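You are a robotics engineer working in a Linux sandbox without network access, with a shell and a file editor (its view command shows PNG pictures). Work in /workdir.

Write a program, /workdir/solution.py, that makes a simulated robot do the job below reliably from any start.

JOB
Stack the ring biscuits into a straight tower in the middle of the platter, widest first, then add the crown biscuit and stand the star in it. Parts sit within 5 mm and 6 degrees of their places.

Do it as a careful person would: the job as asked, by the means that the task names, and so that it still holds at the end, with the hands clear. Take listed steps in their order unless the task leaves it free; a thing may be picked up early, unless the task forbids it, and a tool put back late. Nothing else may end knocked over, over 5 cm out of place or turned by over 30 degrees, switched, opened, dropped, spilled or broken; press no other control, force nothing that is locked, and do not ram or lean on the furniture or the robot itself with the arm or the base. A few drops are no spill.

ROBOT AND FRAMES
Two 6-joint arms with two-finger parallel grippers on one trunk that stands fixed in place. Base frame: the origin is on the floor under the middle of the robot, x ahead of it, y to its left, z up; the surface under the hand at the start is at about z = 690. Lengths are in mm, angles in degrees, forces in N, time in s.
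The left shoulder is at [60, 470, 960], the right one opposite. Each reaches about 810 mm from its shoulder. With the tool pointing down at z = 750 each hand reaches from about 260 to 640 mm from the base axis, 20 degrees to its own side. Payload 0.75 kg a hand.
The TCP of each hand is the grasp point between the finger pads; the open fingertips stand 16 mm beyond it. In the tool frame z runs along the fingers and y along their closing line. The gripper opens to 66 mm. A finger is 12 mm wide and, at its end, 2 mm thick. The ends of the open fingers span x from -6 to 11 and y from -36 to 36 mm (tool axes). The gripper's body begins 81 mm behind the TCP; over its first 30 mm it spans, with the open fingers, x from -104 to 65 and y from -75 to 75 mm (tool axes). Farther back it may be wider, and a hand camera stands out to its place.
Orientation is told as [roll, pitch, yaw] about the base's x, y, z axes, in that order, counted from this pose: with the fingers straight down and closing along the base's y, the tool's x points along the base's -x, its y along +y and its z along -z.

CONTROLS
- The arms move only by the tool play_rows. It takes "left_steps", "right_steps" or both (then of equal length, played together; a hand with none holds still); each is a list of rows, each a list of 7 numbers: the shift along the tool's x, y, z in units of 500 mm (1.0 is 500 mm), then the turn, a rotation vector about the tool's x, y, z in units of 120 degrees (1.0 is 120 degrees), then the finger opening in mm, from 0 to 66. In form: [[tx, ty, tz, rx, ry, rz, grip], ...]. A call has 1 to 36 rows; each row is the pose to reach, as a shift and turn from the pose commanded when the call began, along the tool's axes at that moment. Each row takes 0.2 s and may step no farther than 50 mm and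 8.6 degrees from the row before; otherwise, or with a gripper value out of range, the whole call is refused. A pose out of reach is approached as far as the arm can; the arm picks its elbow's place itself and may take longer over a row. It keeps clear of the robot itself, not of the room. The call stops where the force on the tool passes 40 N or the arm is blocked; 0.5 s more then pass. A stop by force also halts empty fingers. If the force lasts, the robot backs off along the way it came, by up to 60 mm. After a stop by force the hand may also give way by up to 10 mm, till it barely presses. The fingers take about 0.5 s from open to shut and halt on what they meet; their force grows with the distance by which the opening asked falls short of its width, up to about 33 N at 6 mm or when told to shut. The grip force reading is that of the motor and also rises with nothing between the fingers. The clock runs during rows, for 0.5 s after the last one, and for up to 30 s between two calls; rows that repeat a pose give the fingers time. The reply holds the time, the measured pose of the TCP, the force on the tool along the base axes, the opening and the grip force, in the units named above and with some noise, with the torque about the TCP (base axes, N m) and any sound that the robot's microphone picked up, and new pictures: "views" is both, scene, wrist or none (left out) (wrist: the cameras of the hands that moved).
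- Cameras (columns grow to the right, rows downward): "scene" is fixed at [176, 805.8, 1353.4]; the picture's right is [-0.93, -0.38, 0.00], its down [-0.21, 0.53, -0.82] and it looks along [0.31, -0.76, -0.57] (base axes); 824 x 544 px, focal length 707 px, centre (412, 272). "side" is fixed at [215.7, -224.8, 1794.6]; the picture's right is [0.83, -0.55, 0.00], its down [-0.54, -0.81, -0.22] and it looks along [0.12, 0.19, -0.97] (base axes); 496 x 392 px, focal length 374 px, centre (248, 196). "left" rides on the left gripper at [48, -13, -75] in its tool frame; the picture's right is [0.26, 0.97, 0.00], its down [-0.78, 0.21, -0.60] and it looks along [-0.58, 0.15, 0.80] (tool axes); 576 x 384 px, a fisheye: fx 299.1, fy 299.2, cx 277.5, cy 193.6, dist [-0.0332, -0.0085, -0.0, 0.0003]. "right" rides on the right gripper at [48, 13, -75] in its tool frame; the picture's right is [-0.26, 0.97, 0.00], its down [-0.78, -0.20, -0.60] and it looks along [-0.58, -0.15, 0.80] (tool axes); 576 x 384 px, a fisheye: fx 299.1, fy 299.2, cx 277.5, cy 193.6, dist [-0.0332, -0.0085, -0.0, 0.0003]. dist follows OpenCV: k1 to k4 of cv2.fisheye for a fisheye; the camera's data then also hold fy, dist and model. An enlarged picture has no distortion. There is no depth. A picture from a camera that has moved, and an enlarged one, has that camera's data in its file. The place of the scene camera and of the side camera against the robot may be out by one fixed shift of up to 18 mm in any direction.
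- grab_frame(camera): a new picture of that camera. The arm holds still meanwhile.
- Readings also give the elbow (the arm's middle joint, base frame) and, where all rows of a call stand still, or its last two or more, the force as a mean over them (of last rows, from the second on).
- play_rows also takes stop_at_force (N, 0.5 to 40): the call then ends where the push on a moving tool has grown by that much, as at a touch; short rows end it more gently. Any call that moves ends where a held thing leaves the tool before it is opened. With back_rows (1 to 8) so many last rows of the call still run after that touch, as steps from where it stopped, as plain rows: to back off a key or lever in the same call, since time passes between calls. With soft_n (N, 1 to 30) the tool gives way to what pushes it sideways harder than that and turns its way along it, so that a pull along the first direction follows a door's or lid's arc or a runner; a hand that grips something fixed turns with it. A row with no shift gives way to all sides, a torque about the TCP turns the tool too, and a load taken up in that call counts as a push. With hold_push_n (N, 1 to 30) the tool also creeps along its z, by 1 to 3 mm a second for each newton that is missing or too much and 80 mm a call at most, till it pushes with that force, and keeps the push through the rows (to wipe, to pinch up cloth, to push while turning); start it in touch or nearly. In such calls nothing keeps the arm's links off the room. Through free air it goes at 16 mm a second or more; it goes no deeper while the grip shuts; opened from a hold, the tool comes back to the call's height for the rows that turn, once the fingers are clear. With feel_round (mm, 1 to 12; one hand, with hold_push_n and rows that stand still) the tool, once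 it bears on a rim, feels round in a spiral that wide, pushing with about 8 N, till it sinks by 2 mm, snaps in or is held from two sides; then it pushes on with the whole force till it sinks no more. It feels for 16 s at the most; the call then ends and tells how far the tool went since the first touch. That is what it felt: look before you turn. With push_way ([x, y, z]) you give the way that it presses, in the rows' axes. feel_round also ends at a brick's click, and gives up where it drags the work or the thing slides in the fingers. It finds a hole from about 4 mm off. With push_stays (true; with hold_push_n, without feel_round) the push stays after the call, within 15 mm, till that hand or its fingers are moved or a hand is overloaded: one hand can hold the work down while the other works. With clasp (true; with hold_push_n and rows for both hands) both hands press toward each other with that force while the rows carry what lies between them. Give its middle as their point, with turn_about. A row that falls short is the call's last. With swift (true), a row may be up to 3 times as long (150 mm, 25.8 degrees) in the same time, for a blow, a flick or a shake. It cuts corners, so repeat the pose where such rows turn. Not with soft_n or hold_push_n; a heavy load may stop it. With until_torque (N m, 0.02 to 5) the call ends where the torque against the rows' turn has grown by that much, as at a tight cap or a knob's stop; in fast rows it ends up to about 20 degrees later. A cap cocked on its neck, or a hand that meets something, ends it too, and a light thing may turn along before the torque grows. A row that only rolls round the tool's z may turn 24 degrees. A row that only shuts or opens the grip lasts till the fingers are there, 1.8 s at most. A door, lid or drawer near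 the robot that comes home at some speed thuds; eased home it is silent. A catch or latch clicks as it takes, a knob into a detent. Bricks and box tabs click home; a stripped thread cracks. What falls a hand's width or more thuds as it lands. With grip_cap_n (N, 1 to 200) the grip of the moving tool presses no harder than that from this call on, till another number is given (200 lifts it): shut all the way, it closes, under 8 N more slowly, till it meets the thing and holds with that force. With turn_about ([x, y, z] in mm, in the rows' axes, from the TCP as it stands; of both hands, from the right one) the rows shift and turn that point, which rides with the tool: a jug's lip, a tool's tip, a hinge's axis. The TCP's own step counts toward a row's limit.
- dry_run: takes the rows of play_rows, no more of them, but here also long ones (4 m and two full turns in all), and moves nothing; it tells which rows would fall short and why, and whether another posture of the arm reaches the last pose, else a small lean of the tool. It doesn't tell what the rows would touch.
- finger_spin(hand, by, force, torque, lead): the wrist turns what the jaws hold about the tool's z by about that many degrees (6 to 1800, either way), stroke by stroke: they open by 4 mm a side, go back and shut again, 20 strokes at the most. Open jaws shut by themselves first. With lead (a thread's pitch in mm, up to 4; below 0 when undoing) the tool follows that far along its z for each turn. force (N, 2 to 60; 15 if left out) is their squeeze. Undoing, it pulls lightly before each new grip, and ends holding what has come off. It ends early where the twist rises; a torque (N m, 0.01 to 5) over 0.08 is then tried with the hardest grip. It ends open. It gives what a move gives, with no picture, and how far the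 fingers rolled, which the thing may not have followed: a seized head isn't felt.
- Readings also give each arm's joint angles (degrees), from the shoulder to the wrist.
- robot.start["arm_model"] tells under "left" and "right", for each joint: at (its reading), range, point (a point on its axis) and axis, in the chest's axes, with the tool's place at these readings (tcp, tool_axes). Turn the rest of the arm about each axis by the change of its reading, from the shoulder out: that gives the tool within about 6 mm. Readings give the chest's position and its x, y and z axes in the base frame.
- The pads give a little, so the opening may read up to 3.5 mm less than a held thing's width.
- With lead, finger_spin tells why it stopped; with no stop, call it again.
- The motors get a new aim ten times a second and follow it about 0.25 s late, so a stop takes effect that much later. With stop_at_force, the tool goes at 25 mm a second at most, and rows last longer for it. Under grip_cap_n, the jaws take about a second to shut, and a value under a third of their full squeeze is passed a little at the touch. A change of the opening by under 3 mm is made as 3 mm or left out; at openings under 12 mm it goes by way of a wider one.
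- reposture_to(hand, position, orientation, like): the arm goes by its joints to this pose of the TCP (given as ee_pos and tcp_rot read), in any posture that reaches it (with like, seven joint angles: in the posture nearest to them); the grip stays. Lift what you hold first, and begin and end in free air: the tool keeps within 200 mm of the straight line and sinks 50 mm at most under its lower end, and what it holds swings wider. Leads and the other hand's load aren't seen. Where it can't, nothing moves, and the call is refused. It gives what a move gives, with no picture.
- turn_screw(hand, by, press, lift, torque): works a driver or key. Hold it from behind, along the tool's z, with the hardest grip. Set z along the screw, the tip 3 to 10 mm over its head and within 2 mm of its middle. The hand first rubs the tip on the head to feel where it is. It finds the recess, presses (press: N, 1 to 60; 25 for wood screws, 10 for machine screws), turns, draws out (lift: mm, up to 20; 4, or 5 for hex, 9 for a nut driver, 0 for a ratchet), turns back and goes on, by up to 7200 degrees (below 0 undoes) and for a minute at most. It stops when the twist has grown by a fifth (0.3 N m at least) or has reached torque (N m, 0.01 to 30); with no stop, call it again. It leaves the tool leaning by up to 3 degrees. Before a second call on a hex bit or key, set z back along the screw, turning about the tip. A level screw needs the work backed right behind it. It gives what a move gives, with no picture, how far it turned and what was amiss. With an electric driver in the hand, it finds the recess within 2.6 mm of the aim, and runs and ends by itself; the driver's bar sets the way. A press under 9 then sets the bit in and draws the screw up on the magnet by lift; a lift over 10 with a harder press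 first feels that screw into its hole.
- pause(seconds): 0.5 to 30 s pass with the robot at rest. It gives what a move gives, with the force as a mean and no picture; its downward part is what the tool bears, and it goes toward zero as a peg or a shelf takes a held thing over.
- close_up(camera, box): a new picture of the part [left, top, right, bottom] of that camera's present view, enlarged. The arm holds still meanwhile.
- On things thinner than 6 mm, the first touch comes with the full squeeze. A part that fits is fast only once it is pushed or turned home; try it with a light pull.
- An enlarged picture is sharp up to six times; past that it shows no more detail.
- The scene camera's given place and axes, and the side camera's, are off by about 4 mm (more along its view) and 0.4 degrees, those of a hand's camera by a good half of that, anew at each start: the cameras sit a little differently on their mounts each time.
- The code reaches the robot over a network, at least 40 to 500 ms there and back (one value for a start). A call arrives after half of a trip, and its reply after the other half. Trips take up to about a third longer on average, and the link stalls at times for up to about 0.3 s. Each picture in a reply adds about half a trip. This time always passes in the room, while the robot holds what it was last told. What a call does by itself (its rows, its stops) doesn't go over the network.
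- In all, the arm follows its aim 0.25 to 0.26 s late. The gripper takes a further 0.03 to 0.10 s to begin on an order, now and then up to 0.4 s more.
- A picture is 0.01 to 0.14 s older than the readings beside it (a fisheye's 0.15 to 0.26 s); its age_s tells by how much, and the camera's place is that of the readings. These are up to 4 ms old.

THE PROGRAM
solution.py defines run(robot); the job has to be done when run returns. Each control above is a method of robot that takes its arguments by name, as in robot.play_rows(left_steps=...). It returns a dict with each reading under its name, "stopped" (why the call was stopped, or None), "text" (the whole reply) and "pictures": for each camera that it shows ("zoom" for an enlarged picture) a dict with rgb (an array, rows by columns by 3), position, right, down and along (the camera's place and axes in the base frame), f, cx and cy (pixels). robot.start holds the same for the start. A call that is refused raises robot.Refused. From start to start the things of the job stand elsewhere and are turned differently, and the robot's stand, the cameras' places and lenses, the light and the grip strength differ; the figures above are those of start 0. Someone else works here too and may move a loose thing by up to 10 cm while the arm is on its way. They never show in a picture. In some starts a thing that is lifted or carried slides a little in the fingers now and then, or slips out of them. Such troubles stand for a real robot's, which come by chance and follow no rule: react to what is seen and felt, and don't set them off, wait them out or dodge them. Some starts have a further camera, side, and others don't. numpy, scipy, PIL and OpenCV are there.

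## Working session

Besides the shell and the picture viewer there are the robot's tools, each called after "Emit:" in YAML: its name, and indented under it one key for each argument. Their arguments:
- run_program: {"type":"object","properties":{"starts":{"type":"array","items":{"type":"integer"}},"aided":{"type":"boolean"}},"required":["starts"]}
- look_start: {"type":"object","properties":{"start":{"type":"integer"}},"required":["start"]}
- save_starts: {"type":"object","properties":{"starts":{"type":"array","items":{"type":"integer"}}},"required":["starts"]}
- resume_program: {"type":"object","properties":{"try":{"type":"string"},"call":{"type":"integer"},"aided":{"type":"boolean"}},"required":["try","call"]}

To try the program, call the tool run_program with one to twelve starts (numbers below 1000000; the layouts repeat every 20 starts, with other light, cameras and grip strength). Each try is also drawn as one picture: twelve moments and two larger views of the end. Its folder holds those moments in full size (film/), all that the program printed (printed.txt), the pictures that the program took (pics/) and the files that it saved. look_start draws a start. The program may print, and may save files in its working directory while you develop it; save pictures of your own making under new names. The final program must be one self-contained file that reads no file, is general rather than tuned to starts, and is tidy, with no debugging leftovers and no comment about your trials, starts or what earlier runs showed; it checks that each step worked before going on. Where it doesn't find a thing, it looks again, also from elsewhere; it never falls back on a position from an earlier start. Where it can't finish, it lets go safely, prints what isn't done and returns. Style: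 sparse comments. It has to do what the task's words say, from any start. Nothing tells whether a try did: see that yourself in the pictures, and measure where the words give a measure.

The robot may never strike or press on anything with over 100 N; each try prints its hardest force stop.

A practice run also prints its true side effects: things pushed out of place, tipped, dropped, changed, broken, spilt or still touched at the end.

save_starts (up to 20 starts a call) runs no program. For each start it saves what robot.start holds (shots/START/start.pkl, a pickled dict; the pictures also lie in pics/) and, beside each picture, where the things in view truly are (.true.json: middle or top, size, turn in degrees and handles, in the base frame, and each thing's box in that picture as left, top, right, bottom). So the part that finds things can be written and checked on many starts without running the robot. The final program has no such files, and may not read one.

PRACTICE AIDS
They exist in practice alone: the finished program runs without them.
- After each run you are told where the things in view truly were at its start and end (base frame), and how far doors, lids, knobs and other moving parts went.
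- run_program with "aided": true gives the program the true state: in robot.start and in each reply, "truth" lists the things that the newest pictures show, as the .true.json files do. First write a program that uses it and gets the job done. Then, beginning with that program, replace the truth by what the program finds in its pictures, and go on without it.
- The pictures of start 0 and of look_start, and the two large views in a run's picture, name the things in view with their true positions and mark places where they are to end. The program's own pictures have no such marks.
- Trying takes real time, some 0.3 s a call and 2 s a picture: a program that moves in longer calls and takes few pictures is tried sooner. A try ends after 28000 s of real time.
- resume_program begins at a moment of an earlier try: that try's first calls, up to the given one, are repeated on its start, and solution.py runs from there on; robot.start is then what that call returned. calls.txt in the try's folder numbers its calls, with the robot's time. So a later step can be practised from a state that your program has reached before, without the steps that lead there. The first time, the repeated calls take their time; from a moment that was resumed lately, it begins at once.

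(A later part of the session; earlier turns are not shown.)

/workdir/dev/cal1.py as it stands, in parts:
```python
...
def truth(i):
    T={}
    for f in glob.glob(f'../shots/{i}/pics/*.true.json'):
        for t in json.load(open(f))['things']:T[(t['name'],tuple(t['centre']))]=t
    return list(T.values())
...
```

```bash
cd /workdir; sed -n 850,1400p dev/main.py
```

```text
        camera, point = arm.camera(), self.world.pose(self.star)[:3] @ [0, 0, -22, 1]
        size = np.array(arm.lens.image.shape[1::-1])
        half = np.clip(50 * arm.lens.focal[0] / norm(point - camera[:3, 3]), 48, size.min() / 2)
        spot = np.clip(arm.lens.project(camera, point[None])[0], half, size - half)
        box = np.r_[spot - half, spot + half].astype(int).tolist()
        view = View(self.robot.close_up(camera=arm.name, box=box)['pictures']['zoom'])
        self.world.observe(view, arm, parts)
        return view

    def aim(self, arm, point, distance, lean=0, aside=0, beside=None):
        """Bring the hand camera to look at a point, from about the wished distance and direction."""
        bearing = np.arctan2(*(point - arm.shoulder)[1::-1])
        yaws, leans, spans = np.meshgrid(np.arange(-90, 91, 15), np.arange(-20, 41, 10), [1, 1.25, 1.6])
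        yaws, leans, spans = yaws.ravel(), leans.ravel(), spans.ravel()
        sight = arm.eye[:3, 3] + distance * spans[:, None] * np.array([-0.36, 0.13 * arm.side, 0.92])
        poses = frame(tool_axes(bearing + yaws * DEG, leans * DEG), point) @ frame(place=-sight)
        cost = self.cost(arm, raised(poses, -15), OPEN) + arm.strain(arm.solve(poses))
        cost += ((yaws - aside) / 25) ** 2 + ((leans - lean) / 12) ** 2 + 6 * (spans - 1)
        if beside:
            shape = np.vstack([BODY, fingers(FINGER, OPEN)])
            apart = cKDTree(apply(beside.tool(), shape)).query(apply(poses, shape))[0].min(1)
            cost[apart < 85] = np.inf
        if not np.isfinite(cost.min()):
            return False
        if not beside:
            self.use(arm)
        arm.grip = OPEN
        self.travel(arm, poses[cost.argmin()])
        return True

    def calibrate_fingers(self, arm):
        """Find where the hand camera sits against the fingertips that it sees."""
        shots = []
        for opening in (OPEN, 30):
            arm.set_grip(opening)
            view = View(self.robot.close_up(camera=arm.name, box=[160, 60, 400, 280])['pictures']['zoom'])
            mask = cv2.morphologyEx(view.dark.astype(np.uint8), cv2.MORPH_OPEN, np.ones((5, 5)))
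            edge = cv2.distanceTransform(1 - mask, cv2.DIST_L2, 5) - cv2.distanceTransform(mask, cv2.DIST_L2, 5)
            line = np.vstack([np.linspace(a, b, 10) for a, b in zip(FINGER_OUTLINE, FINGER_OUTLINE[1:])])
            shots.append((view, cv2.GaussianBlur(edge, (0, 0), 1), fingers(line, arm.opening)))
        arm.grip = OPEN

        def misfit(shift):
            gaps = []
            for view, edge, line in shots:
                spots = view.project(frame(place=shift) @ arm.mount, line)
                gaps.append(map_coordinates(edge, spots.T[::-1], order=1, mode='nearest'))
            return np.concatenate(gaps)

        best = min((least_squares(misfit, [x, 0, 0], loss='soft_l1') for x in (-3, 4, -10)), key=lambda fit: fit.cost)
        if np.median(np.abs(best.fun)) > 1.5:
            return False
        arm.eye = frame(place=best.x) @ arm.mount
        return True

    def chart(self, view, arm):
        """Note the extent of the board."""
        self.blue = np.maximum(self.blue, Plan(view, arm.camera(), BOARD).layer(view.blue))
        solid = cv2.morphologyEx((self.blue > 0.5).astype(np.uint8), cv2.MORPH_OPEN, np.ones((7, 7)))
        count, labels = cv2.connectedComponents(cv2.dilate(solid, np.ones((15, 15))))
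        if count > 1:
            cells = Plan.GRID[(labels == np.bincount(labels[solid > 0]).argmax()) & (solid > 0)]
            self.board = np.array([cells.min(0), cells.max(0)])

    def survey(self):
        def sightings(view, camera, least):
            plan = Plan(view, camera, BOARD + 10)
            return plan.peaks(plan.platter_score(view), 1, least)

        seen = [s for p in self.robot.start['pictures'].values() for s in sightings(View(p), camera_pose(p), 0.1)]
        point = np.r_[max(seen, key=lambda s: s[0])[1] if seen else (480, 0), BOARD]
        for arm in self.arms:
            arm.anchor()
        for arm in self.arms:
            for distance, lean, aside in ((330, 0, 0), (270, 20, 40), (250, 10, -40)):
                if not self.aim(arm, point, distance, lean, aside):
                    continue
                if not self.platter.known:
                    for _, place in sightings(self.grab(arm), arm.camera(), 0.25):
                        self.world.put(self.platter, frame(place=[*place, BOARD + 6]), 30, 0.05, 0.05)
                view = self.look(arm, None if distance < 260 else [self.platter])
                if self.platter.known:
                    point = self.world.pose(self.platter)[:3, 3]
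            self.chart(view, arm)
            calibrated = False
            for ahead, aside in ((-130, 150), (-60, 330), (70, 330)):
                if self.aim(arm, point + [ahead, aside * arm.side, 0], 300):
                    self.chart(self.look(arm), arm)
                    calibrated = calibrated or self.calibrate_fingers(arm)
        self.world.pin(np.r_[self.platter.slot[:2], self.arms[0].slot[0]])

    def nearest_arm(self, point):
        return min(self.arms, key=lambda arm: norm(point - arm.shoulder) + 40 * (arm in self.parked))

    def locate(self, part):
        """Look for a part round its last known place, then all over the board."""
        last = self.world.pose(part)[:2, 3]
        spots = [np.array([x, y]) for x in np.linspace(*self.board[:, 0], 5)[1::2]
                 for y in np.linspace(*self.board[:, 1], 7)]
        spots.sort(key=lambda spot: norm(spot - last))
        views = [(last, 0, 0), (last, -10, 50), (last, 20, -50)] if last.any() else []
        views += [(spot, lean, aside) for lean, aside in ((0, 0), (-10, 50)) for spot in spots]
        for spot, lean, aside in views:
            point = np.r_[spot, BOARD]
            arm = self.nearest_arm(point)
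            if not part.known and self.aim(arm, point, 260, lean, aside):
                self.look(arm)
        if not part.known:
            raise Stuck(f'{part.name} is nowhere to be seen')

    # Planning

    def stands(self, arm, part, pose, grasps, spins):
        """For each grasp of a part at a pose: the least cost and the spin that gives it."""
        tools = pose @ spin(spins) @ np.array([tool for tool, _, _ in grasps])[:, None]
        cost = np.array([self.cost(arm, row, opening, part) + 0.3 * arm.strain(arm.solve(raised(row, 40))) + extra / 2
                         for row, (_, opening, extra) in zip(tools, grasps)])
        return cost.min(1), spins[cost.argmin(1)]

    def plan(self, part, start, goal, spins):
        """The cheapest way to take a part from one pose to another with one grasp."""
        best, grasps = (np.inf,), part.grasps()
        for arm in self.arms:
            if max(norm(p[:2, 3] - arm.shoulder[:2]) for p in (start, goal)) > REACH + 190:
                continue
            take, angles = self.stands(arm, part, start, grasps, part.SPINS)
            cost = take + self.stands(arm, part, goal, grasps, spins)[0]
            n = cost.argmin()
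            if cost[n] < best[0]:
                best = cost[n], arm, *grasps[n][:2], angles[n], goal
        return best

    def landing(self, arm, part, goals, spins):
        """The pose at which the part, as it is now held, is best let go; None if there is none."""
        poses = np.concatenate([goal @ spin(spins) for goal in goals])
        tools = poses @ inv(self.world.grip(part))
        cost = self.cost(arm, tools, min(OPEN, arm.opening + 11), part, -0.5)
        cost += 0.3 * arm.strain(arm.solve(raised(tools, 40)))
        return poses[cost.argmin()] if np.isfinite(cost.min()) else None

    def free_spots(self, part):
        """Places on the board with room for a part, those that suit both arms first."""
        if part is self.star:
            return [self.socket(self.holder)]
        low, high = self.board + np.array([[1], [-1]]) * (part.radius + 10)
        spots = np.stack(np.meshgrid(*[np.arange(a, b, 10) for a, b in zip(low, high)]), -1).reshape(-1, 2)
        room = np.min([norm(spots - self.world.pose(p)[:2, 3], axis=1) - p.radius - part.radius
                       for p in self.world.known() if p is not part and not p.hand], 0)
        far = np.max([norm(spots - arm.shoulder[:2], axis=1) for arm in self.arms], 0)
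        chosen = []
        for n in np.argsort(np.maximum(far, 600) - 3 * np.minimum(room, 30)):
            if room[n] > 10 and len(chosen) < 6 and all(norm(spots[n] - spot) > 45 for spot in chosen):
                chosen.append(spots[n])
        return [frame(place=[*spot, BOARD + part.half]) for spot in chosen]

    def socket(self, base):
        """The pose of the star when it stands in the crown or in its holder."""
        return frame(self.facing, self.world.pose(base)[:3] @ [0, 0, base.half + Star.SEAT, 1])

    def seat(self, part):
        if part is self.star:
            return self.socket(self.crown)
        below = sum(2 * p.half for p in self.order[:self.order.index(part)])
        return frame(place=[*self.world.pose(self.platter)[:2, 3], BOARD + 12 + below + part.half])

    def seated(self, part, within):
        if not part.known or part.hand or part is self.star and self.facing is None:
            return False
        pose = self.world.pose(part)
        shift = (pose - self.seat(part))[:3, 3]
        return max(norm(shift[:2]), abs(shift[2]), 50 * norm(pose[:2, 2])) < within

    # Handling

    def watch(self, arm, part, *doubt):
        """Look at a biscuit anew, allowing for a small shift or, if that does not explain the view, a large one."""
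        self.world.loosen(part, *doubt)
        view = self.look(arm)
        length, share, _ = self.world.support(view, arm, part)
        if part.known and share < 0.6 and length > 0:
            self.world.loosen(part, 6, 4, 12)
            self.world.observe(view, arm)
        return self.world.support(view, arm, part)

    def study_star(self, arm, *doubt):
        """Measure the standing star from two sides."""
        self.world.loosen(self.star, *doubt)
        for lean, aside in ((20, 25 * arm.side), (10, -35 * arm.side)):
            if self.star.known and self.aim(arm, self.world.pose(self.star)[:3, 3], 170, lean, aside):
                self.look(arm)
                support = self.world.support(self.peer(arm, [self.star, self.crown, self.holder]), arm, self.star)
                self.star.known &= support[0] > 30 and support[1] > 0.6

    def pick(self, arm, part, tool, opening, angle):
        def grasp():
            return self.world.pose(part) @ spin(angle) @ tool

        def check():
            if part is self.star:
                self.look(arm)
            else:
                self.watch(arm, part, 2)
            if not part.known or norm(grasp()[:3, 3] - planned[:3, 3]) > 12:
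                raise Trouble(f'{part.name} has moved')

        planned = grasp()
        self.use(arm)
        arm.grip = OPEN
        self.travel(arm, raised(planned, 60))
        check()
        arm.grip = opening
        arm.glide(raised(grasp(), 2 * part.half + 1), 12)
        check()
        arm.settle(raised(grasp(), 2 * part.half + 1), 2.5)
        arm.glide(grasp(), 4)
        if arm.miss(grasp()) > 4.5 or arm.settle(grasp(), 0.8 if part is self.star else 1.5) > 2.5:
            raise Trouble(f'the fingers did not get round {part.name}')
        arm.set_grip(0)
        if arm.opening < 2.5:
            raise Trouble(f'missed {part.name}')
        grip = inv(arm.tool()) @ self.world.pose(part) @ spin(angle)
        arm.load, part.hand, part.stacked = part, arm, False
        self.world.put(part, grip, 0.5, 0.5, 0.5, 0.5)

    def lift(self, arm, part):
        if part is self.star:
            arm.glide(raised(arm.tool(), 50), 4)
        else:
            arm.glide(raised(arm.tool(), 35), 5)
            self.watch(arm, part, 0.7, 0.3, 4)

    def release(self, arm, part, rest):
        arm.set_grip(min(OPEN, arm.opening + 11))
        arm.load = part.hand = None
        self.world.put(part, rest, 1.5, 0.3, 0.4)
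        arm.glide(raised(arm.tool(), 2 * part.half + 20), 6)

    def place(self, arm, part, goal):
        on_tower = norm((goal - self.seat(part))[:2, 3]) < 1

        def over(height):
            aim = frame(goal[:3, :3], self.seat(part)[:3, 3]) if on_tower else goal
            if norm((aim - goal)[:3, 3]) > 10 or on_tower and self.unfinished()[0] is not part:
                raise Trouble('the platter or the tower has moved')
            tool = aim @ inv(self.world.grip(part))
            if not np.isfinite(self.cost(arm, tool[None], min(OPEN, arm.opening + 11), part, -1.5)[0]):
                raise Trouble(f'{part.name} has slid in the fingers')
            return raised(tool, height)

        self.travel(arm, over(32))
        self.watch(arm, part, 0.5, 0.5, 1.5)
        for _ in range(3):
            arm.glide(over(11))
            self.watch(arm, part, 0.3, 0.3, 1)
            arm.glide(over(1.3), 4)
            if arm.settle(over(1.3), 1.4) < 1.8:
                break
        self.release(arm, part, frame(goal[:3, :3], [*self.world.pose(part)[:2, 3], goal[2, 3]]))
        part.stacked = on_tower
        for lean, aside in ((10, 0), (20, 60), (0, -60)):
            if part.known and self.aim(arm, self.world.pose(part)[:3, 3] - [0, 0, 25], 200, lean, aside):
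                length, share, _ = self.watch(arm, part, 2, 0.2, 0.5)
                if length > 30 and share > 0.7:
                    part.stacked = False
                    return
        part.known = part.stacked = False

    def insert(self, arm, star, goal):
        """Lower the stem into its hole while both hand cameras watch; once in, it draws the crown to the middle."""
        base = min((self.crown, self.holder), key=lambda part: norm((self.world.pose(part) - goal)[:2, 3]))
        other = self.arms[arm is self.arms[0]]

        def over(height):
            place = self.socket(base)[:3, 3]
            if base is self.crown and height < star.STEM - 10:
                place[:2] += np.clip(self.seat(base)[:2, 3] - place[:2], -2.5, 2.5)
            return raised(frame(goal[:3, :3], place), height) @ inv(self.world.grip(star))

        def measure(*doubt):
            self.world.loosen(star, *doubt)
            self.world.loosen(base, 0.5)
            for eye in eyes:
                self.peer(eye, [star, base])

        self.travel(arm, over(star.STEM + 20))
        watched = self.aim(other, goal[:3, 3], 260, 15, 30 * other.side, beside=arm)
        eyes = [other, arm] if watched else [arm]
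        for eye in eyes:
            self.look(eye, [self.platter, *self.world.biscuits])
        measure(1.5, 1.5, 4)
        arm.glide(over(star.STEM + 4), 4)
        measure(0.4, 0.4, 1)
        arm.settle(over(star.STEM + 4), 1.0)
        for height in (star.STEM - 6, star.STEM - 16, 0.8):
            arm.glide(over(height), 3)
            measure(0.3, 0.3, 1)
            if (self.world.pose(star) - self.socket(base))[2, 3] > height + 4:
                raise Trouble('the stem did not go in')
        arm.settle(over(0.8), 1.5)
        self.park(other)
        self.release(arm, star, frame(goal[:3, :3], self.socket(base)[:3, 3]))
        self.world.loosen(base, 1.5)
        self.study_star(arm, 1, 1, 3)

    def deliver(self, arm, part, goal):
        """Take the held part to its goal or, if it is held too badly for that, back to the board."""
        pose = self.landing(arm, part, [goal], part.SPINS)
        if pose is None:
            pose = self.landing(arm, part, [goal], Part.SPINS)
        if pose is None:
            pose = self.landing(arm, part, self.free_spots(part), Part.SPINS)
        if pose is None:
            raise Stuck(f'{part.name} cannot be put down')
        (self.insert if part is self.star else self.place)(arm, part, pose)

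    def route(self, part, goals):
        """How to take a part to the goal that suits best, or to where another grasp gets it there."""
        start = self.world.pose(part)
        way = min((self.plan(part, start, goal, part.SPINS) for goal in goals), key=lambda way: way[0])
        if way[0] > 14 and part is self.star:
            way = min(way, self.plan(part, start, goals[0], Part.SPINS), key=lambda way: way[0])
        elif way[0] > 9:
            least = way[0] - 4
            for spot in self.free_spots(part):
                first = self.plan(part, start, spot, part.SPINS)
                total = first[0] + (self.plan(part, spot, goals[0], part.SPINS)[0] if first[0] < least else 0)
                if total < least:
                    least, way = total, first
        return way

    def carry(self, part, goals):
        cost, *way = self.route(part, goals)
        if not np.isfinite(cost):
            raise Stuck(f'{part.name} is out of reach')
        arm, tool, opening, angle, goal = way
        self.pick(arm, part, tool, opening, angle)
        self.lift(arm, part)
        self.deliver(arm, part, goal)

    def recover(self):
        for arm in self.arms:
            if arm in self.parked:
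                continue
            if arm.load and arm.opening < 2.5:
                part, pose = arm.load, self.world.pose(arm.load)
                arm.load = part.hand = None
                self.world.put(part, pose, 1)
                part.known = False
            if not arm.load and arm.grip == 0:
                arm.set_grip(min(OPEN, arm.opening + 11))
            arm.glide(raised(arm.tool(), 40))
            arm.anchor()

    def unfinished(self):
        """The parts that are not yet in their places, in their order."""
        sound = self.platter.known
        for part in self.order:
            sound = part.stacked = sound and self.seated(part, 4.0 if part.stacked or part.tries > 2 else 2.6)
        return [part for part in self.order if not part.stacked]

    def askew(self):
        """Whether the star no longer faces the way it did, and an arm can turn it back."""
        pose = self.world.pose(self.star)
        turned = abs(pose[:3, 0] @ self.facing[:, 1]) > np.sin(4.5 * DEG)
        return turned and self.star.tries < 3 and self.plan(self.star, pose, self.seat(self.star), Star.SPINS)[0] < 14

    def step(self):
        """Do what comes next; tells whether all is done."""
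        if not self.platter.known:
            self.locate(self.platter)
        left = self.unfinished() or ([self.star] if self.askew() else [])
        if not left:
            return True
        part = left[0]
        for held in left:
            if held.hand:
                self.deliver(held.hand, held, self.seat(held) if held is part else self.free_spots(held)[0])
                return False
        middle = self.world.pose(self.platter)[:2, 3]
        strays = [p for p in left if p.known and norm(self.world.pose(p)[:2, 3] - middle) < 80 + p.radius]
        if strays and strays != [part]:
            top = max(strays, key=lambda p: self.world.pose(p)[2, 3])
            self.carry(top, self.free_spots(top))
        elif not part.known:
            self.locate(part)
        elif part is self.star and self.facing is None:
            self.study_star(self.nearest_arm(self.world.pose(part)[:3, 3]), 1, 0.2, 0.5)
            if part.known:
                self.facing = euler('Z', np.arctan2(*self.world.pose(part)[1::-1, 0]))
        else:
            part.tries += 1
            self.carry(part, [self.seat(part)])
        return False

    def run(self):
        self.survey()
        troubles = 0
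        try:
            for _ in range(60):
                try:
                    if self.step():
                        break
                except Trouble as trouble:
                    troubles += 1
                    if troubles > 12:
                        raise Stuck(trouble)
                    self.recover()
        except Stuck as reason:
            print('Not done:', reason)
        for arm in self.arms:
            self.park(arm)


def run(robot):
    Job(robot).run()
```

```bash
cd /workdir; cat dev/hook.py; cat dev/mk.sh; cat dev/pt.py; cat dev/mont.py; ls dev runs
```

```text
# ---- debug hook (development only) ----
import pickle, time, traceback, copy
np.set_printoptions(precision=1, suppress=True, linewidth=220)
RESUME = None
U = np.array([1, 1, 1, 1 / DEG, 1 / DEG, 1 / DEG])
DEBUG = dict(n=0, t=0, truth=None, overlay=OVERLAY if 'OVERLAY' in globals() else True, pic=None, force=None, calls=[])


class Spy:
    def __init__(self, robot):
        self._robot, self.start, self.Refused = robot, robot.start, robot.Refused

    def __getattr__(self, name):
        f = getattr(self._robot, name)

        def call(**kw):
            try:
                r = f(**kw)
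            except self.Refused as e:
                say('REFUSED', name, str(e)[:200])
                raise
            DEBUG['n'] += 1
            DEBUG['t'] = r.get('time', DEBUG['t'])
            if r.get('truth'):
                DEBUG['truth'] = r['truth']
            if r.get('pictures'):
                DEBUG['pic'] = list(r['pictures'].values())[0]
            if 'left_wrist_force' in r:
                DEBUG['last'] = {k: v for k, v in r.items() if k not in ('pictures', 'text', 'truth')}
            extra = {k: v for k, v in r.items() if k not in KEYS and 'times; it has' not in k}
            if extra or r.get('stopped'):
                say('  reply', name, r.get('stopped'), str(extra)[:300])
            DEBUG['calls'].append((name, kw, {k: v for k, v in r.items() if k not in ('pictures', 'text')}))
            return r
        return call


KEYS = {'taken', 'left_mean force', 'right_mean force', "left joints allow a turn about the tool's z of", "right joints allow a turn about the tool's z of", 'stopped', 'text', 'time', 'chest position', 'chest axes', 'truth', 'pictures'} | {
    h + k for h in ('left', 'right') for k in
    ('_ee_pos', '_tcp_rot', '_wrist_force', '_ft_torque', '_opening', '_gripper_force', '_joint angles', '_elbow')}


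def say(*a):
    head = '[%3d %5.0fs]' % (DEBUG['n'], DEBUG['t'])
    if DEBUG.get('file'):
        print(head, *a, file=DEBUG['file'], flush=True)
    if not DEBUG.get('file') or str(a[0]).split()[0:1] in (['TROUBLE'], ['REFUSED'], ['END']):
        print(head, *a)


def true_of(part):
    T = DEBUG['truth'] or []
    if part.name.startswith('ring'):
        c = [t for t in T if t['name'] == 'ring biscuit']
        c = [t for t in c if abs(max(t['size']) - (144 - 8 * int(part.name.split()[1]))) < 3.5]
    else:
        c = [t for t in T if {'crown': 'crown', 'platter': 'platter', 'star': 'star', 'holder': 'xxx'}[part.name] in t['name']]
    return c[0] if c else None


def overlay(job, arm, view, camera):
    if not DEBUG['overlay']:
        return
    W = job.world
    im = np.ascontiguousarray(DEBUG['pic']['rgb'][..., ::-1])
    k = 2 if im.shape[0] < 500 else 1.5
    im = cv2.resize(im, None, fx=k, fy=k, interpolation=cv2.INTER_CUBIC)
    parts = [p for p in W.parts if p.known]
    owner, gap, depth, _, agrees = W.match(view, camera, parts, True, 7)
    for s, o, g, a, d, px in zip(view.spot, owner, gap, agrees, depth, view.pixel):
        c = (255, 0, 255) if o < 0 or abs(g) > 6 or not a else (0, 255, 0) if abs(g) < 0.6 + 0.7 * d * px else (0, 0, 255) if g < 0 else (0, 255, 255)
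        cv2.circle(im, tuple(int(v) for v in (s + 0.5) * k), 1, c, -1)
    for p in parts:
        s = view.project(camera, W.pose(p)[None, :3, 3])[0]
        cv2.putText(im, p.name.split()[-1], tuple(int(v) for v in (s + 0.5) * k), 0, 0.45, (0, 0, 0), 1)
    for s in view.project(camera, apply(arm.tool(), fingers(FINGER_OUTLINE[1:4], arm.opening))):
        cv2.circle(im, tuple(int(v) for v in (s + 0.5) * k), 2, (255, 255, 0), -1)
    cv2.imwrite('o%03d.jpg' % DEBUG['n'], im, [cv2.IMWRITE_JPEG_QUALITY, 88])


def snapshot(job):
    robot = job.robot
    job.robot = None
    for a in job.arms:
        a.robot = None
    try:
        state = dict(job={k: v for k, v in job.__dict__.items() if k not in ('survey', 'blue', 'order', 'crown', 'robot', 'world', 'arms', 'platter', 'biscuits', 'parked', 'star', 'holder')},
                     x=job.world.x.copy(), cover=job.world.cover.astype(np.float64),
                     arms=[{k: (v.name if isinstance(v, Part) else copy.deepcopy(v)) for k, v in a.__dict__.items() if k != 'lens'} for a in job.arms],
                     parts=[{k: (v.name if isinstance(v, Arm) else copy.deepcopy(v)) for k, v in p.__dict__.items()} for p in job.world.parts])
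    finally:
        job.robot = robot
        for a in job.arms:
            a.robot = robot
    return state


def wrap(cls, name, after):
    old = getattr(cls, name)

    def new(self, *a, **k):
        r = old(self, *a, **k)
        after(self, r, *a, **k)
        return r
    setattr(cls, name, new)


JOB = []
SNAPS, PICS = {}, {}
_observe = World.observe


def observe(self, view, arm, *a, **k):
    job = JOB[0]
    if DEBUG['n'] not in SNAPS:
        SNAPS[DEBUG['n']] = (arm.name, snapshot(job), DEBUG['truth'])
        cv2.imwrite('p%03d.png' % DEBUG['n'], DEBUG['pic']['rgb'][..., ::-1])
        PICS[DEBUG['n']] = {k: v for k, v in DEBUG['pic'].items() if k != 'rgb'}
    c0, before = arm.camera(), {p for p in self.parts if p.known}
    x0 = self.x.copy()
    t = time.process_time()
    r = _observe(self, view, arm, *a, **k)
    now = {p for p in self.parts if p.known}
    moved = [(p.name, self.x[p.slot[:3]] - x0[p.slot[:3]]) for p in now & before if norm(self.x[p.slot[:3]] - x0[p.slot[:3]]) > 1.0]
    say('  look', arm.name, 'cam', difference(c0, arm.camera()) * U, '+', [p.name for p in now - before], '-', [p.name for p in before - now],
        moved if len(moved) < 4 else '%d moved' % len(moved), '%.1fs' % (time.process_time() - t) if time.process_time() - t > .5 else '')
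    overlay(job, arm, view, arm.camera())
    return r


World.observe = observe


def report(job, parts=None):
    W = job.world
    for p in parts or W.parts:
        t = true_of(p)
        P = W.pose(p)
        say('   ', p.name, 'known' if p.known else 'UNKNOWN', P[:3, 3], 'tilt %.1f' % (np.arccos(min(1, P[2, 2])) / DEG),
            ('true', t['centre'], t['tilt'], t['foot_top_z']) if t else '')


def force(arm):
    return np.array(DEBUG['last'][arm.name + '_wrist_force']), DEBUG['last'][arm.name + '_gripper_force']


wrap(Job, 'survey', lambda s, r: (say('survey done', 'board', s.board.ravel()), report(s)))
wrap(Job, 'calibrate_fingers', lambda s, r, arm: say('  fingers', arm.name, r, arm.eye[:3, 3] - arm.mount[:3, 3]))
wrap(Job, 'plan', lambda s, r, part, *a, **k: say('PLAN', part.name, '%.1f' % r[0], *(
    (r[1].name, 'lean %.0f' % (np.arcsin(r[2][0, 2]) / DEG), 'aside %.0f' % r[2][1, 3], 'open %.0f' % r[3], 'spin %.0f' % (r[4] / DEG),
     'to', r[5][:3, 3]) if len(r) > 1 else ())))
wrap(Arm, 'settle', lambda s, r, pose, *a, **k: say('  settle', s.name, difference(pose, s.tool()) * U, force(s)[0]))
wrap(Arm, 'glide', lambda s, r, pose, *a, **k: say('  glide', s.name, difference(pose, s.tool()) * U, force(s)[0]))
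wrap(Job, 'travel', lambda s, r, arm, pose, *a, **k: say('  travel', arm.name, pose[:3, 3], difference(pose, arm.tool()) * U))
wrap(Arm, 'set_grip', lambda s, r, o, *a, **k: say('  grip', s.name, '%.0f' % o, s.opening, force(s)[1]))
wrap(Job, 'lift', lambda s, r, arm, part, *a, **k: (say('PICKED', part.name), report(s, [part])))
wrap(Job, 'deliver', lambda s, r, arm, part, *a, **k: (say('PLACED', part.name), report(s, [part])))
wrap(Job, 'watch', lambda s, r, arm, part, *a, **k: say('  watch', part.name, np.array([r[0], 100 * r[1], 100 * r[2]]), s.world.pose(part)[:3, 3], s.world.pose(part)[:2, 2] / DEG, 'true', (lambda t: t and (t['centre'], t['tilt'], t['yaw']))(true_of(part))))
wrap(Job, 'peer', lambda s, v, arm, parts: say('  peer', arm.name, np.array(s.world.support(v, arm, s.star)) * [1, 100, 100], 'rel', (s.world.pose(s.star) - s.world.pose(s.crown))[:3, 3], s.world.pose(s.star)[:2, 2] / DEG, 'yaw %.0f' % (np.arctan2(*s.world.pose(s.star)[1::-1, 0]) / DEG), 'true', [(lambda t: t and (t['centre'], t['tilt'], t['yaw']))(true_of(p)) for p in (s.star, s.crown)]))
_init = Trouble.__init__
Trouble.__init__ = lambda self, *a: (say('TROUBLE', *a), _init(self, *a))[1]


def run(robot):
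    spy = Spy(robot)
    DEBUG['file'] = open('dbg.txt', 'w')
    if RESUME:
        spy.start = pickle.load(open(RESUME[0], 'rb'))['start']
    job = Job(spy)
    JOB.append(job)
    if RESUME:
        DEBUG['n'] = RESUME[1]
        restore(job, *RESUME)
        job.survey = lambda: None
    t = time.process_time()
    try:
        job.run()
    except Exception:
        print(traceback.format_exc())
    say('END cpu %.0f' % (time.process_time() - t))
    report(job)
    pickle.dump(dict(start={k: v for k, v in spy.start.items() if k != 'text'}, snaps=SNAPS, pics=PICS, calls=DEBUG['calls']), open('log.pkl', 'wb'))


def restore(job, path, n):
    name, s, _ = pickle.load(open(path, 'rb'))['snaps'][n]
    job.__dict__.update({k: v for k, v in s['job'].items() if k != 'robot'})
    job.world.x[:], job.world.cover = s['x'], s['cover']
    arms, parts = {a.name: a for a in job.arms}, {p.name: p for p in job.world.parts}
    for a, d in zip(job.arms, s['arms']):
        a.__dict__.update({k: v for k, v in d.items() if k not in ('robot', 'errors', 'load')})
        a.load = parts.get(d['load'])
    for p, d in zip(job.world.parts, s['parts']):
        p.__dict__.update({k: v for k, v in d.items() if k in ('axes', 'known', 'stacked', 'grip', 'tries')})
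        p.hand = arms.get(d['hand'])


def replay(run, n):
    import glob
    path = glob.glob(f'/workdir/runs/{run}*')[0]
    L = pickle.load(open(path + '/log.pkl', 'rb'))
    job = Job(type('R', (), dict(start=L['start'])))
    restore(job, path + '/log.pkl', n)
    pic = dict(L['pics'][n], rgb=cv2.imread(path + '/p%03d.png' % n)[..., ::-1])
    DEBUG.update(pic=pic, n=n, truth=L['snaps'][n][2])
    JOB[:] = [job]
    return job, job.arms[L['snaps'][n][0] == 'right'], View(pic)
#!/bin/sh
cd /workdir; cat dev/main.py dev/hook.py > solution.py; cp solution.py dev/dbg.py
if [ -n "$1" ]; then echo "RESUME = ('$(ls -d /workdir/runs/$1*)/log.pkl', $2)" >> solution.py; fi
if [ -n "$3" ]; then cat dev/$3 >> solution.py; fi
python -c "import solution"
from main import *
import pickle,sys,time
from cal1 import truth
np.set_printoptions(precision=0,suppress=True,linewidth=200)
rng=np.random.default_rng(int(sys.argv[1]))
for i in map(int,sys.argv[2:]) if sys.argv[2:] else range(20):
    S=pickle.load(open(f'../shots/{i}/start.pkl','rb'))
    job=Job(type('R',(),dict(start=S)));W=job.world
    for a in job.arms:
        a.errors[:6]=rng.normal(0,1,6)*[1,1,1,2,2,2]*DEG;a.errors[9:12]=rng.normal(0,5,3)
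    off=np.r_[rng.normal(0,6,2),0]
    T=truth(i)
    for t in T:
        c=np.array(t['centre'])+off;n=t['name']
        if n=='ring biscuit': W.put(W.biscuits[int(round((136-max(t['size']))/8))],frame(place=[*c[:2],708.5]),1)
        if 'crown' in n: W.put(job.crown,frame(place=c),1)
        if 'platter' in n: W.put(job.platter,frame(place=c),1);job.board=c[:2]+[[-240,-420],[140,420]]
        if 'star' in n:
            job.facing=euler('Z',np.pi/2);W.put(job.star,frame(job.facing,[*c[:2],750]),1);W.put(job.holder,frame(place=[*c[:2],718]),1)
    out=[];t0=time.time()
    for p in job.order:
        if not p.known: out.append('?');W.put(p,job.seat(p),1);continue
        for k in range(3):
            way=job.route(p,[job.seat(p)])
            if not np.isfinite(way[0]): out.append(p.name+' INF');W.put(p,job.seat(p),1);break
            W.put(p,way[5],1)
            done=job.seated(p,1)
            out.append('%s%.0f%s'%(way[1].name[0],way[0],'' if done else '>'))
            if done:break
        if p is job.star and np.isfinite(way[0]):
            out.append('keep %.0f'%job.stands(way[1],p,job.seat(p),[(way[2],way[3],0)],p.SPINS)[0][0]+' turn %.0f'%job.plan(p,job.seat(p),job.seat(p),p.SPINS)[0])
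    print(i,W.pose(job.platter)[:2,3],' '.join(out),'%.0fs'%(time.time()-t0),flush=True)
import sys,cv2,numpy as np,glob
run=glob.glob(f'/workdir/runs/{sys.argv[1]}*')[0]
fs=[]
for a in sys.argv[2:]:
    if a[0]=='p': fs+=[f'{run}/p{int(a[1:]):03d}.png']
    elif a[0]=='f': fs+=sorted(glob.glob(f'{run}/film/*.png'))[int(a[1:]):int(a[1:])+1]
    else: fs+=[f'{run}/o{int(a):03d}.jpg']
W=760 if len(fs)<=4 else 520;n=2 if len(fs)<=4 else 3
if len(fs)==1:W,n=1100,1
ims=[]
for f in fs:
    im=cv2.imread(f);H=int(W*2/3);k=min(W/im.shape[1],H/im.shape[0]) if len(fs)>1 else min(W/im.shape[1],900/im.shape[0])
    im=cv2.resize(im,None,fx=k,fy=k,interpolation=cv2.INTER_AREA)
    c=np.zeros((H,W,3),np.uint8) if len(fs)>1 else im.copy();c[:im.shape[0],:im.shape[1]]=im[:c.shape[0],:W];cv2.putText(c,f.split('/')[-1],(4,16),0,.5,(0,255,255),1);ims.append(c)
while len(ims)%n:ims.append(ims[0]*0)
cv2.imwrite('/workdir/dev/m.png',np.vstack([np.hstack(ims[i:i+n]) for i in range(0,len(ims),n)]))
dev:
a.png
a1.py
base.py
cal1.pkl
cal1.py
cal2.py
cal3.py
cal4.pkl
cal4.py
cal5.py
cal6.py
col.py
col2.py
dbg.py
e1.py
e2.py
exp.py
fr.py
fr2.py
fr3.py
fr4.py
fr5.py
hook.py
kin.py
m.png
m0.png
m1.png
m2.png
m3.png
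main.py
main_v1.py
main_v2.py
mk.sh
mont.py
pt.py
shape.npy
show1.py
snap.pkl
star1.py
star2.py
t1.py
t2.py
t3.py
tip.py
vis0.py
w0.png
w1.png

runs:
002_start7
003_start7
004_start0
004_start12
005_start1
006_start0
007_start0
008_start0
009_start0
010_start0
011_start0
012_start0
013_start12
013_start2
013_start3
013_start4
014_start4
015_start4
016_start4
```

```bash
cd /workdir/dev; for s in 0 1 2 3 4 5; do python pt.py $s 4 5; done; python - <<'E'
from cal1 import truth
for i in range(20):
    T=truth(i)
    print(i, sorted([(int(t['centre'][0]),int(t['centre'][1]),int(max(t['size']))) for t in T])[:2])
E
```

```text
4 [411. -54.] l1 r0 r0 l1 r0 l1 l1 r1 r1 r2 l6 r5 r2 keep 0 turn 1 3s
5 [414.  49.] l1 r1 r0 l0 r1 l0 l0 l0 l0 r3 l4 r5 r3 keep 0 turn 1 3s
4 [404. -62.] l2 r0 r0 l2 r0 l1 r1 r1 r0 r2 l6 r5 r2 keep 0 turn 1 3s
5 [410.  41.] l1 r1 r0 l0 r1 l0 l0 l0 l0 r3 l4 r6 r3 keep 0 turn 1 3s
4 [410. -65.] l2 r0 r0 l2 r0 l1 r1 r1 r0 r1 l6 r5 r2 keep 0 turn 1 3s
5 [402.  37.] l1 r0 r0 l0 r0 l0 l0 r2 l2 r3 ring 11 INF crown INF r3 keep 0 turn 1 4s
4 [415. -61.] l2 r0 r0 l2 r0 l1 r1 r0 r0 r1 l5 r4 r2 keep 0 turn 1 3s
5 [403.  30.] l1 r1 r0 l0 r1 l0 l0 r1 l1 r4 l5 r6 r3 keep 0 turn 1 3s
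4 [407. -65.] l2 r0 r0 l2 r0 l1 r1 r1 r0 r2 l6 r5 r2 keep 0 turn 1 3s
5 [404.  39.] l1 r0 r0 l1 r0 l0 l0 l0 l0 r4 l5 crown INF r3 keep 1 turn 1 4s
4 [405. -63.] l1 r0 r0 l2 r0 l1 r1 r1 r0 r2 l6 r5 r2 keep 0 turn 1 3s
5 [410.  33.] l1 r0 r0 l0 r1 l0 l0 l0 l0 r3 l4 r5 r3 keep 0 turn 1 3s
0 [(324, -135, 47), (324, 260, 56)]
1 [(274, -85, 47), (274, 310, 56)]
2 [(324, -185, 47), (324, 210, 56)]
3 [(374, -135, 47), (374, 260, 56)]
4 [(224, -185, 47), (224, 210, 56)]
5 [(224, -85, 47), (224, 310, 56)]
6 [(274, -185, 47), (274, 210, 56)]
7 [(274, -135, 47), (274, 260, 56)]
8 [(374, -135, 47), (374, 260, 56)]
9 [(274, -185, 47), (274, 210, 56)]
10 [(274, -85, 47), (274, 310, 56)]
11 [(274, -35, 47), (274, 360, 56)]
12 [(374, -35, 47), (374, 360, 56)]
13 [(274, -85, 47), (274, 310, 56)]
14 [(274, -35, 47), (274, 360, 56)]
15 [(324, -135, 47), (324, 260, 56)]
16 [(374, -85, 47), (374, 310, 56)]
17 [(274, -85, 47), (274, 310, 56)]
18 [(324, -35, 47), (324, 360, 56)]
19 [(274, -85, 47), (274, 310, 56)]
```

Emit:
run_program:
  starts: [22,32,23]
  aided: true

```text
start 22: the program ran to its end; ended at 691 s after 382 calls; force stops 0; side effects: none; picture: runs/017_start22/film.png
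truly, at the start (base frame, mm): ring biscuit middle [559.0, 130.0, 708.0], turned -90.0 degrees; ring biscuit middle [414.0, -260.0, 708.0], turned -50.0 degrees; ring biscuit middle [574.0, -250.0, 708.0], turned -10.0 degrees; ring biscuit middle [383.0, 355.0, 708.0], turned -38.0 degrees; ring biscuit middle [569.0, -395.0, 708.0], turned 70.0 degrees; ring biscuit middle [641.0, 354.0, 705.0], turned 81.0 degrees; ring biscuit middle [409.0, 135.0, 708.0], turned 150.0 degrees; ring biscuit middle [354.0, -95.0, 708.0], turned -170.0 degrees; ring biscuit middle [359.0, 20.0, 708.0], turned -130.0 degrees; ring biscuit middle [349.0, -370.0, 708.0], turned -90.0 degrees; ring biscuit middle [324.0, 210.0, 708.0], turned -50.0 degrees; crown biscuit middle [324.0, -185.0, 711.0], turned -90.0 degrees; sugar star middle [429.0, -430.0, 737.0], turned -90.0 degrees; long blue board middle [459.0, -60.0, 712.0], turned -90.0 degrees; cake platter middle [509.0, -60.0, 708.0], turned -90.0 degrees
truly, at the end (base frame, mm): ring biscuit middle [508.0, -60.0, 720.0], turned -61.0 degrees; ring biscuit middle [507.0, -60.0, 733.0], turned -79.0 degrees; ring biscuit middle [509.0, -61.0, 746.0], turned 31.0 degrees; ring biscuit middle [510.0, -60.0, 759.0], turned 172.0 degrees; ring biscuit middle [509.0, -61.0, 772.0], turned 116.0 degrees; ring biscuit middle [509.0, -61.0, 785.0], turned 31.0 degrees; ring biscuit middle [509.0, -60.0, 798.0], turned -141.0 degrees; ring biscuit middle [510.0, -60.0, 811.0], turned 160.0 degrees; ring biscuit middle [509.0, -61.0, 824.0], turned -137.0 degrees; ring biscuit middle [508.0, -61.0, 837.0], turned 29.0 degrees; ring biscuit middle [510.0, -59.0, 850.0], turned 141.0 degrees; crown biscuit middle [510.0, -61.0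, 865.0], turned -156.0 degrees; sugar star middle [510.0, -61.0, 878.0], turned -90.0 degrees; cooling rack middle [570.0, 700.0, 699.0], turned -92.0 degrees; floured tray middle [559.0, -708.0, 707.0], turned -89.0 degrees
[ 84   153s] TROUBLE the right arm stopped: stopped in row 12 (right hand): the held thing left the tool; the commanded pose is now the measured one
[382   691s] END cpu 34

start 32: the program ran to its end; ended at 768 s after 410 calls; force stops 0; side effects: none; picture: runs/017_start32/film.png
truly, at the start (base frame, mm): ring biscuit middle [609.0, 280.0, 708.0], turned -90.0 degrees; ring biscuit middle [464.0, -110.0, 708.0], turned -50.0 degrees; ring biscuit middle [624.0, -100.0, 708.0], turned -10.0 degrees; ring biscuit middle [474.0, 425.0, 708.0], turned 30.0 degrees; ring biscuit middle [619.0, -245.0, 708.0], turned 70.0 degrees; ring biscuit middle [648.0, 499.0, 708.0], turned 112.0 degrees; ring biscuit middle [459.0, 285.0, 708.0], turned 150.0 degrees; ring biscuit middle [404.0, 55.0, 708.0], turned -170.0 degrees; ring biscuit middle [409.0, 170.0, 708.0], turned -130.0 degrees; ring biscuit middle [399.0, -220.0, 708.0], turned -90.0 degrees; ring biscuit middle [374.0, 360.0, 708.0], turned -50.0 degrees; crown biscuit middle [374.0, -35.0, 711.0], turned -90.0 degrees; sugar star middle [479.0, -280.0, 737.0], turned -90.0 degrees; long blue board middle [509.0, 90.0, 712.0], turned -90.0 degrees; cake platter middle [559.0, 90.0, 708.0], turned -90.0 degrees
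truly, at the end (base frame, mm): ring biscuit middle [560.0, 90.0, 720.0], turned -90.0 degrees; ring biscuit middle [561.0, 89.0, 733.0], turned -11.0 degrees; ring biscuit middle [558.0, 90.0, 746.0], turned 28.0 degrees; ring biscuit middle [558.0, 90.0, 759.0], turned 59.0 degrees; ring biscuit middle [559.0, 89.0, 772.0], turned 151.0 degrees; ring biscuit middle [560.0, 90.0, 785.0], turned 61.0 degrees; ring biscuit middle [560.0, 89.0, 798.0], turned -170.0 degrees; ring biscuit middle [559.0, 89.0, 811.0], turned 172.0 degrees; ring biscuit middle [559.0, 89.0, 824.0], turned -178.0 degrees; ring biscuit middle [560.0, 91.0, 837.0], turned -54.0 degrees; ring biscuit middle [559.0, 89.0, 850.0], turned -160.0 degrees; crown biscuit middle [560.0, 89.0, 865.0], turned -59.0 degrees; sugar star middle [561.0, 89.0, 878.0], turned -131.0 degrees; floured tray middle [608.0, -584.0, 707.0], turned -91.0 degrees
[ 85   162s] TROUBLE the left arm stopped: stopped in row 5 (left hand): the held thing left the tool; the commanded pose is now the measured one
[122   227s] TROUBLE the fingers did not get round ring 3
[410   768s] END cpu 46

start 23: the program ran to its end; ended at 567 s after 306 calls; force stops 0; side effects: none; picture: runs/017_start23/film.png
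truly, at the start (base frame, mm): ring biscuit middle [609.0, 180.0, 708.0], turned -90.0 degrees; ring biscuit middle [464.0, -210.0, 708.0], turned -50.0 degrees; ring biscuit middle [624.0, -200.0, 708.0], turned -10.0 degrees; ring biscuit middle [504.0, 341.0, 708.0], turned -27.0 degrees; ring biscuit middle [619.0, -345.0, 708.0], turned 70.0 degrees; ring biscuit middle [655.0, 371.0, 708.0], turned 25.0 degrees; ring biscuit middle [459.0, 185.0, 708.0], turned 150.0 degrees; ring biscuit middle [404.0, -45.0, 708.0], turned -170.0 degrees; ring biscuit middle [409.0, 70.0, 708.0], turned -130.0 degrees; ring biscuit middle [399.0, -320.0, 708.0], turned -90.0 degrees; ring biscuit middle [374.0, 260.0, 708.0], turned -50.0 degrees; crown biscuit middle [374.0, -135.0, 711.0], turned -90.0 degrees; sugar star middle [479.0, -380.0, 737.0], turned -90.0 degrees; long blue board middle [509.0, -10.0, 712.0], turned -90.0 degrees; cake platter middle [559.0, -10.0, 708.0], turned -90.0 degrees
truly, at the end (base frame, mm): ring biscuit middle [559.0, -10.0, 720.0], turned -61.0 degrees; ring biscuit middle [559.0, -11.0, 733.0], turned -99.0 degrees; ring biscuit middle [559.0, -11.0, 746.0], turned 39.0 degrees; ring biscuit middle [559.0, -9.0, 759.0], turned -145.0 degrees; ring biscuit middle [559.0, -10.0, 772.0], turned 53.0 degrees; ring biscuit middle [560.0, -11.0, 785.0], turned -54.0 degrees; ring biscuit middle [558.0, -10.0, 798.0], turned -131.0 degrees; ring biscuit middle [558.0, -11.0, 811.0], turned -132.0 degrees; ring biscuit middle [560.0, -10.0, 824.0], turned -121.0 degrees; ring biscuit middle [560.0, -11.0, 837.0], turned 38.0 degrees; ring biscuit middle [560.0, -12.0, 850.0], turned -168.0 degrees; crown biscuit middle [561.0, -12.0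, 865.0], turned 179.0 degrees; sugar star middle [561.0, -12.0, 878.0], turned 89.0 degrees; floured tray middle [612.0, -679.0, 707.0], turned -89.0 degrees
[306   568s] END cpu 29
```

```bash
cd /workdir; grep -n "PLAN star" runs/017_start32/dbg.txt; tail -n 62 runs/017_start32/dbg.txt | cut -c1-260
```

```text
653:[372   699s] PLAN star inf
654:[372   699s] PLAN star 10.6 right lean 60 aside -0 open 30 spin 0 to [559.9  90.8 890.7]
709:[409   762s] PLAN star inf
[381   719s]     star known [ 477.  -278.6  799. ] tilt 0.3 ('true', [479.0, -280.0, 787.0], 1, [755.0, 818.0])
[382   726s]   travel right [553.7  84.3 942.2] [-0.5  1.1  1.4  0.2 -0.  -0.2]
[383   730s]   travel left [ 355.6  130.9 1144.1] [-0.1 -0.7  0.2  0.1  0.   0. ]
[384   730s]   look left cam [-0.1  0.2  0.   0.1  0.   0.1] + [] - [] [] 
[385   730s]   look right cam [-0. -0. -0. -0.  0.  0.] + [] - [] [] 
[386   730s]   look left cam [ 0.  -0.2 -0.2  0.   0.  -0. ] + [] - [] [] 
[386   730s]   peer left [56.1 67.1 83.3] rel [-0.7  0.8 73.5] [0.3 0.1] yaw 50 true [([557.0, 89.0, 928.0], 1, -130.0), ([559.0, 89.0, 865.0], 0, -59.0)]
[387   730s]   look right cam [ 0.1  0.8  1.2  0.2 -0.1  0. ] + [] - [] [('star', array([ 1.2,  0. , -0.8]))] 
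[387   730s]   peer right [12.8 31.  38.9] rel [-1.6  1.1 74.5] [0.3 0.1] yaw 50 true [([557.0, 90.0, 928.0], 1, -130.0), ([559.0, 89.0, 865.0], 0, -59.0)]
[388   734s]   glide right [ 1.8 -1.6 -0.1  0.  -0.3 -0.2] [-0.3  0.   2.1]
[389   734s]   look left cam [ 0.  -0.1  0.  -0.  -0.  -0. ] + [] - [] [] 
[389   734s]   peer left [56.  56.4 88.9] rel [ 1.8 -2.1 56.8] [-0.8  0.2] yaw 49 true [([561.0, 87.0, 910.0], 1, -131.0), ([559.0, 89.0, 865.0], 0, -59.0)]
[390   734s]   look right cam [ 0.2  0.2 -0.2  0.  -0.   0. ] + [] - [] [] 
[390   734s]   peer right [20.9 39.8 61.1] rel [ 1.8 -2.  56.7] [-0.8  0.3] yaw 49 true [([561.0, 87.0, 910.0], 1, -131.0), ([559.0, 89.0, 865.0], 0, -59.0)]
[391   736s]   settle right [ 0.4 -0.4 -1.  -0.5 -0.8 -0.5] [-8.  -9.3  0.2]
[392   738s]   glide right [-0.5  0.1  0.3 -0.1 -0.3 -0.1] [-1.4  0.3  1.3]
[393   738s]   look left cam [ 0.  -0.1  0.  -0.  -0.  -0. ] + [] - [] [] 
[393   738s]   peer left [62.2 67.6 77.8] rel [-0.4 -0.2 47.3] [-0.5  0. ] yaw 49 true [([559.0, 88.0, 901.0], 0, -131.0), ([559.0, 89.0, 865.0], 0, -59.0)]
[394   738s]   look right cam [ 0.3  0.2 -0.2  0.  -0.  -0. ] + [] - [] [] 
[394   738s]   peer right [31.4 54.6 44.4] rel [-0.2 -0.2 47.2] [-0.4  0.1] yaw 49 true [([559.0, 88.0, 901.0], 0, -131.0), ([559.0, 89.0, 865.0], 0, -59.0)]
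[395   741s]   glide right [ 0.4  0.5  0.2 -0.1 -0.3  0.2] [-8.  -8.6  1.2]
[396   741s]   look left cam [ 0.  -0.1  0.  -0.  -0.  -0. ] + [] - [] [] 
[396   741s]   peer left [50.6 67.2 66.7] rel [ 0.7 -0.1 37.1] [-0.4  0.2] yaw 50 true [([560.0, 89.0, 891.0], 0, -131.0), ([559.0, 89.0, 865.0], 0, -59.0)]
[397   741s]   look right cam [ 0.1  0.2  0.1  0.  -0.   0. ] + [] - [] [] 
[397   741s]   peer right [26.5 50.5 50. ] rel [ 0.7  0.2 37.3] [-0.3  0.2] yaw 50 true [([560.0, 89.0, 891.0], 0, -131.0), ([559.0, 89.0, 865.0], 0, -59.0)]
[398   745s]   glide right [ 0.9  0.2 -0.8  0.2  0.1 -0.2] [1.7 1.6 1. ]
[399   745s]   look left cam [-0.  -0.1 -0.  -0.   0.  -0. ] + [] - [] [] 
[399   745s]   peer left [36.6 53.8 66.7] rel [ 1.2 -0.4 25. ] [ 0.  -0.1] yaw 49 true [([561.0, 89.0, 878.0], 0, -131.0), ([560.0, 89.0, 865.0], 0, -59.0)]
[400   745s]   look right cam [-0.   0.1  0.1  0.  -0.   0. ] + [] - [] [] 
[400   745s]   peer right [18.2 44.8 55.6] rel [ 0.8 -0.1 25.2] [ 0.1 -0.1] yaw 49 true [([561.0, 89.0, 878.0], 0, -131.0), ([560.0, 89.0, 865.0], 0, -59.0)]
[400   745s]   settle right [ 0.7  0.2 -0.6  0.1  0.1 -0.2] [1.7 1.6 1. ]
[401   750s]   travel left [350. 450. 980.] [-0.9 -0.5  1.5 -0.2  0.  -0.2]
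[402   752s]   grip right 18 17.7 0.0
[403   755s]   glide right [ 0.5  0.2  0.3 -0.2  0.  -0. ] [ 0.5  0.8 -2.8]
[404   758s]   travel right [463.7  43.4 960.6] [ 0.2 -0.6 -0.4 -0.1  0.2  0. ]
[405   758s]   look right cam [-0.3 -0.5  0.2 -0.1  0.  -0. ] + [] - [] [] 
[406   758s]   look right cam [ 0.1 -0.  -0.  -0.  -0.  -0. ] + [] - [] [] 
[406   758s]   peer right [64.5 65.2 83.3] rel [ 0.4  0.2 24.8] [-0.5 -0.1] yaw 48 true [([561.0, 89.0, 878.0], 0, -131.0), ([560.0, 89.0, 865.0], 0, -59.0)]
[407   762s]   travel right [ 479.8  -24.3 1014.7] [ 0.2  0.3  2.8  0.  -0.2  0.2]
[408   762s]   look right cam [-0.   0.  -0.1  0.   0.   0. ] + [] - [] [] 
[409   762s]   look right cam [ 0.  -0.1 -0.1 -0.   0.  -0. ] + [] - [] [] 
[409   762s]   peer right [46.6 62.9 77.8] rel [ 0.1  0.1 24.8] [-0.4 -0.2] yaw 49 true [([561.0, 89.0, 878.0], 0, -131.0), ([560.0, 89.0, 865.0], 0, -59.0)]
[409   762s] PLACED star
[409   762s]     star known [561.4  91.  890.2] tilt 0.4 ('true', [561.0, 89.0, 878.0], 0, [846.0, 909.0])
[409   762s] PLAN star inf
[410   768s]   travel right [ 350. -450.  980.] [-0.7  1.6  0.5 -0.1 -0.   0.3]
[410   768s] END cpu 46
[410   768s]     platter known [560.7  91.2 708.3] tilt 0.3 
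[410   768s]     ring 1 known [561.9  91.6 719.3] tilt 0.1 ('true', [560.0, 90.0, 720.0], 0, [714.0, 727.0])
[410   768s]     ring 2 known [562.1  90.6 732.9] tilt 0.0 ('true', [561.0, 89.0, 733.0], 0, [727.0, 740.0])
[410   768s]     ring 3 known [559.8  91.4 745.8] tilt 0.5 ('true', [558.0, 90.0, 746.0], 0, [740.0, 753.0])
[410   768s]     ring 4 known [560.   91.5 758.9] tilt 0.1 ('true', [558.0, 90.0, 759.0], 0, [753.0, 766.0])
[410   768s]     ring 5 known [559.9  91.  772.1] tilt 0.3 ('true', [559.0, 89.0, 772.0], 0, [766.0, 779.0])
[410   768s]     ring 6 known [560.8  91.6 785.1] tilt 0.2 ('true', [560.0, 90.0, 785.0], 0, [779.0, 792.0])
[410   768s]     ring 7 known [561.4  91.2 797.9] tilt 0.5 ('true', [560.0, 89.0, 798.0], 0, [791.0, 804.0])
[410   768s]     ring 8 known [560.8  91.1 811. ] tilt 0.3 ('true', [559.0, 89.0, 811.0], 0, [804.0, 817.0])
[410   768s]     ring 9 known [560.6  91.3 824.1] tilt 0.1 ('true', [559.0, 89.0, 824.0], 0, [817.0, 830.0])
[410   768s]     ring 10 known [560.5  92.7 837.2] tilt 0.2 ('true', [560.0, 91.0, 837.0], 0, [830.0, 843.0])
[410   768s]     ring 11 known [560.1  90.7 850.2] tilt 0.2 ('true', [559.0, 89.0, 850.0], 0, [843.0, 856.0])
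[410   768s]     crown known [561.3  91.  865.4] tilt 0.4 ('true', [560.0, 89.0, 865.0], 0, [856.0, 874.0])
[410   768s]     star known [561.4  91.  890.2] tilt 0.4 ('true', [561.0, 89.0, 878.0], 0, [846.0, 909.0])
[410   768s]     holder known [ 477.9 -278.2  717.9] tilt 0.0 
```

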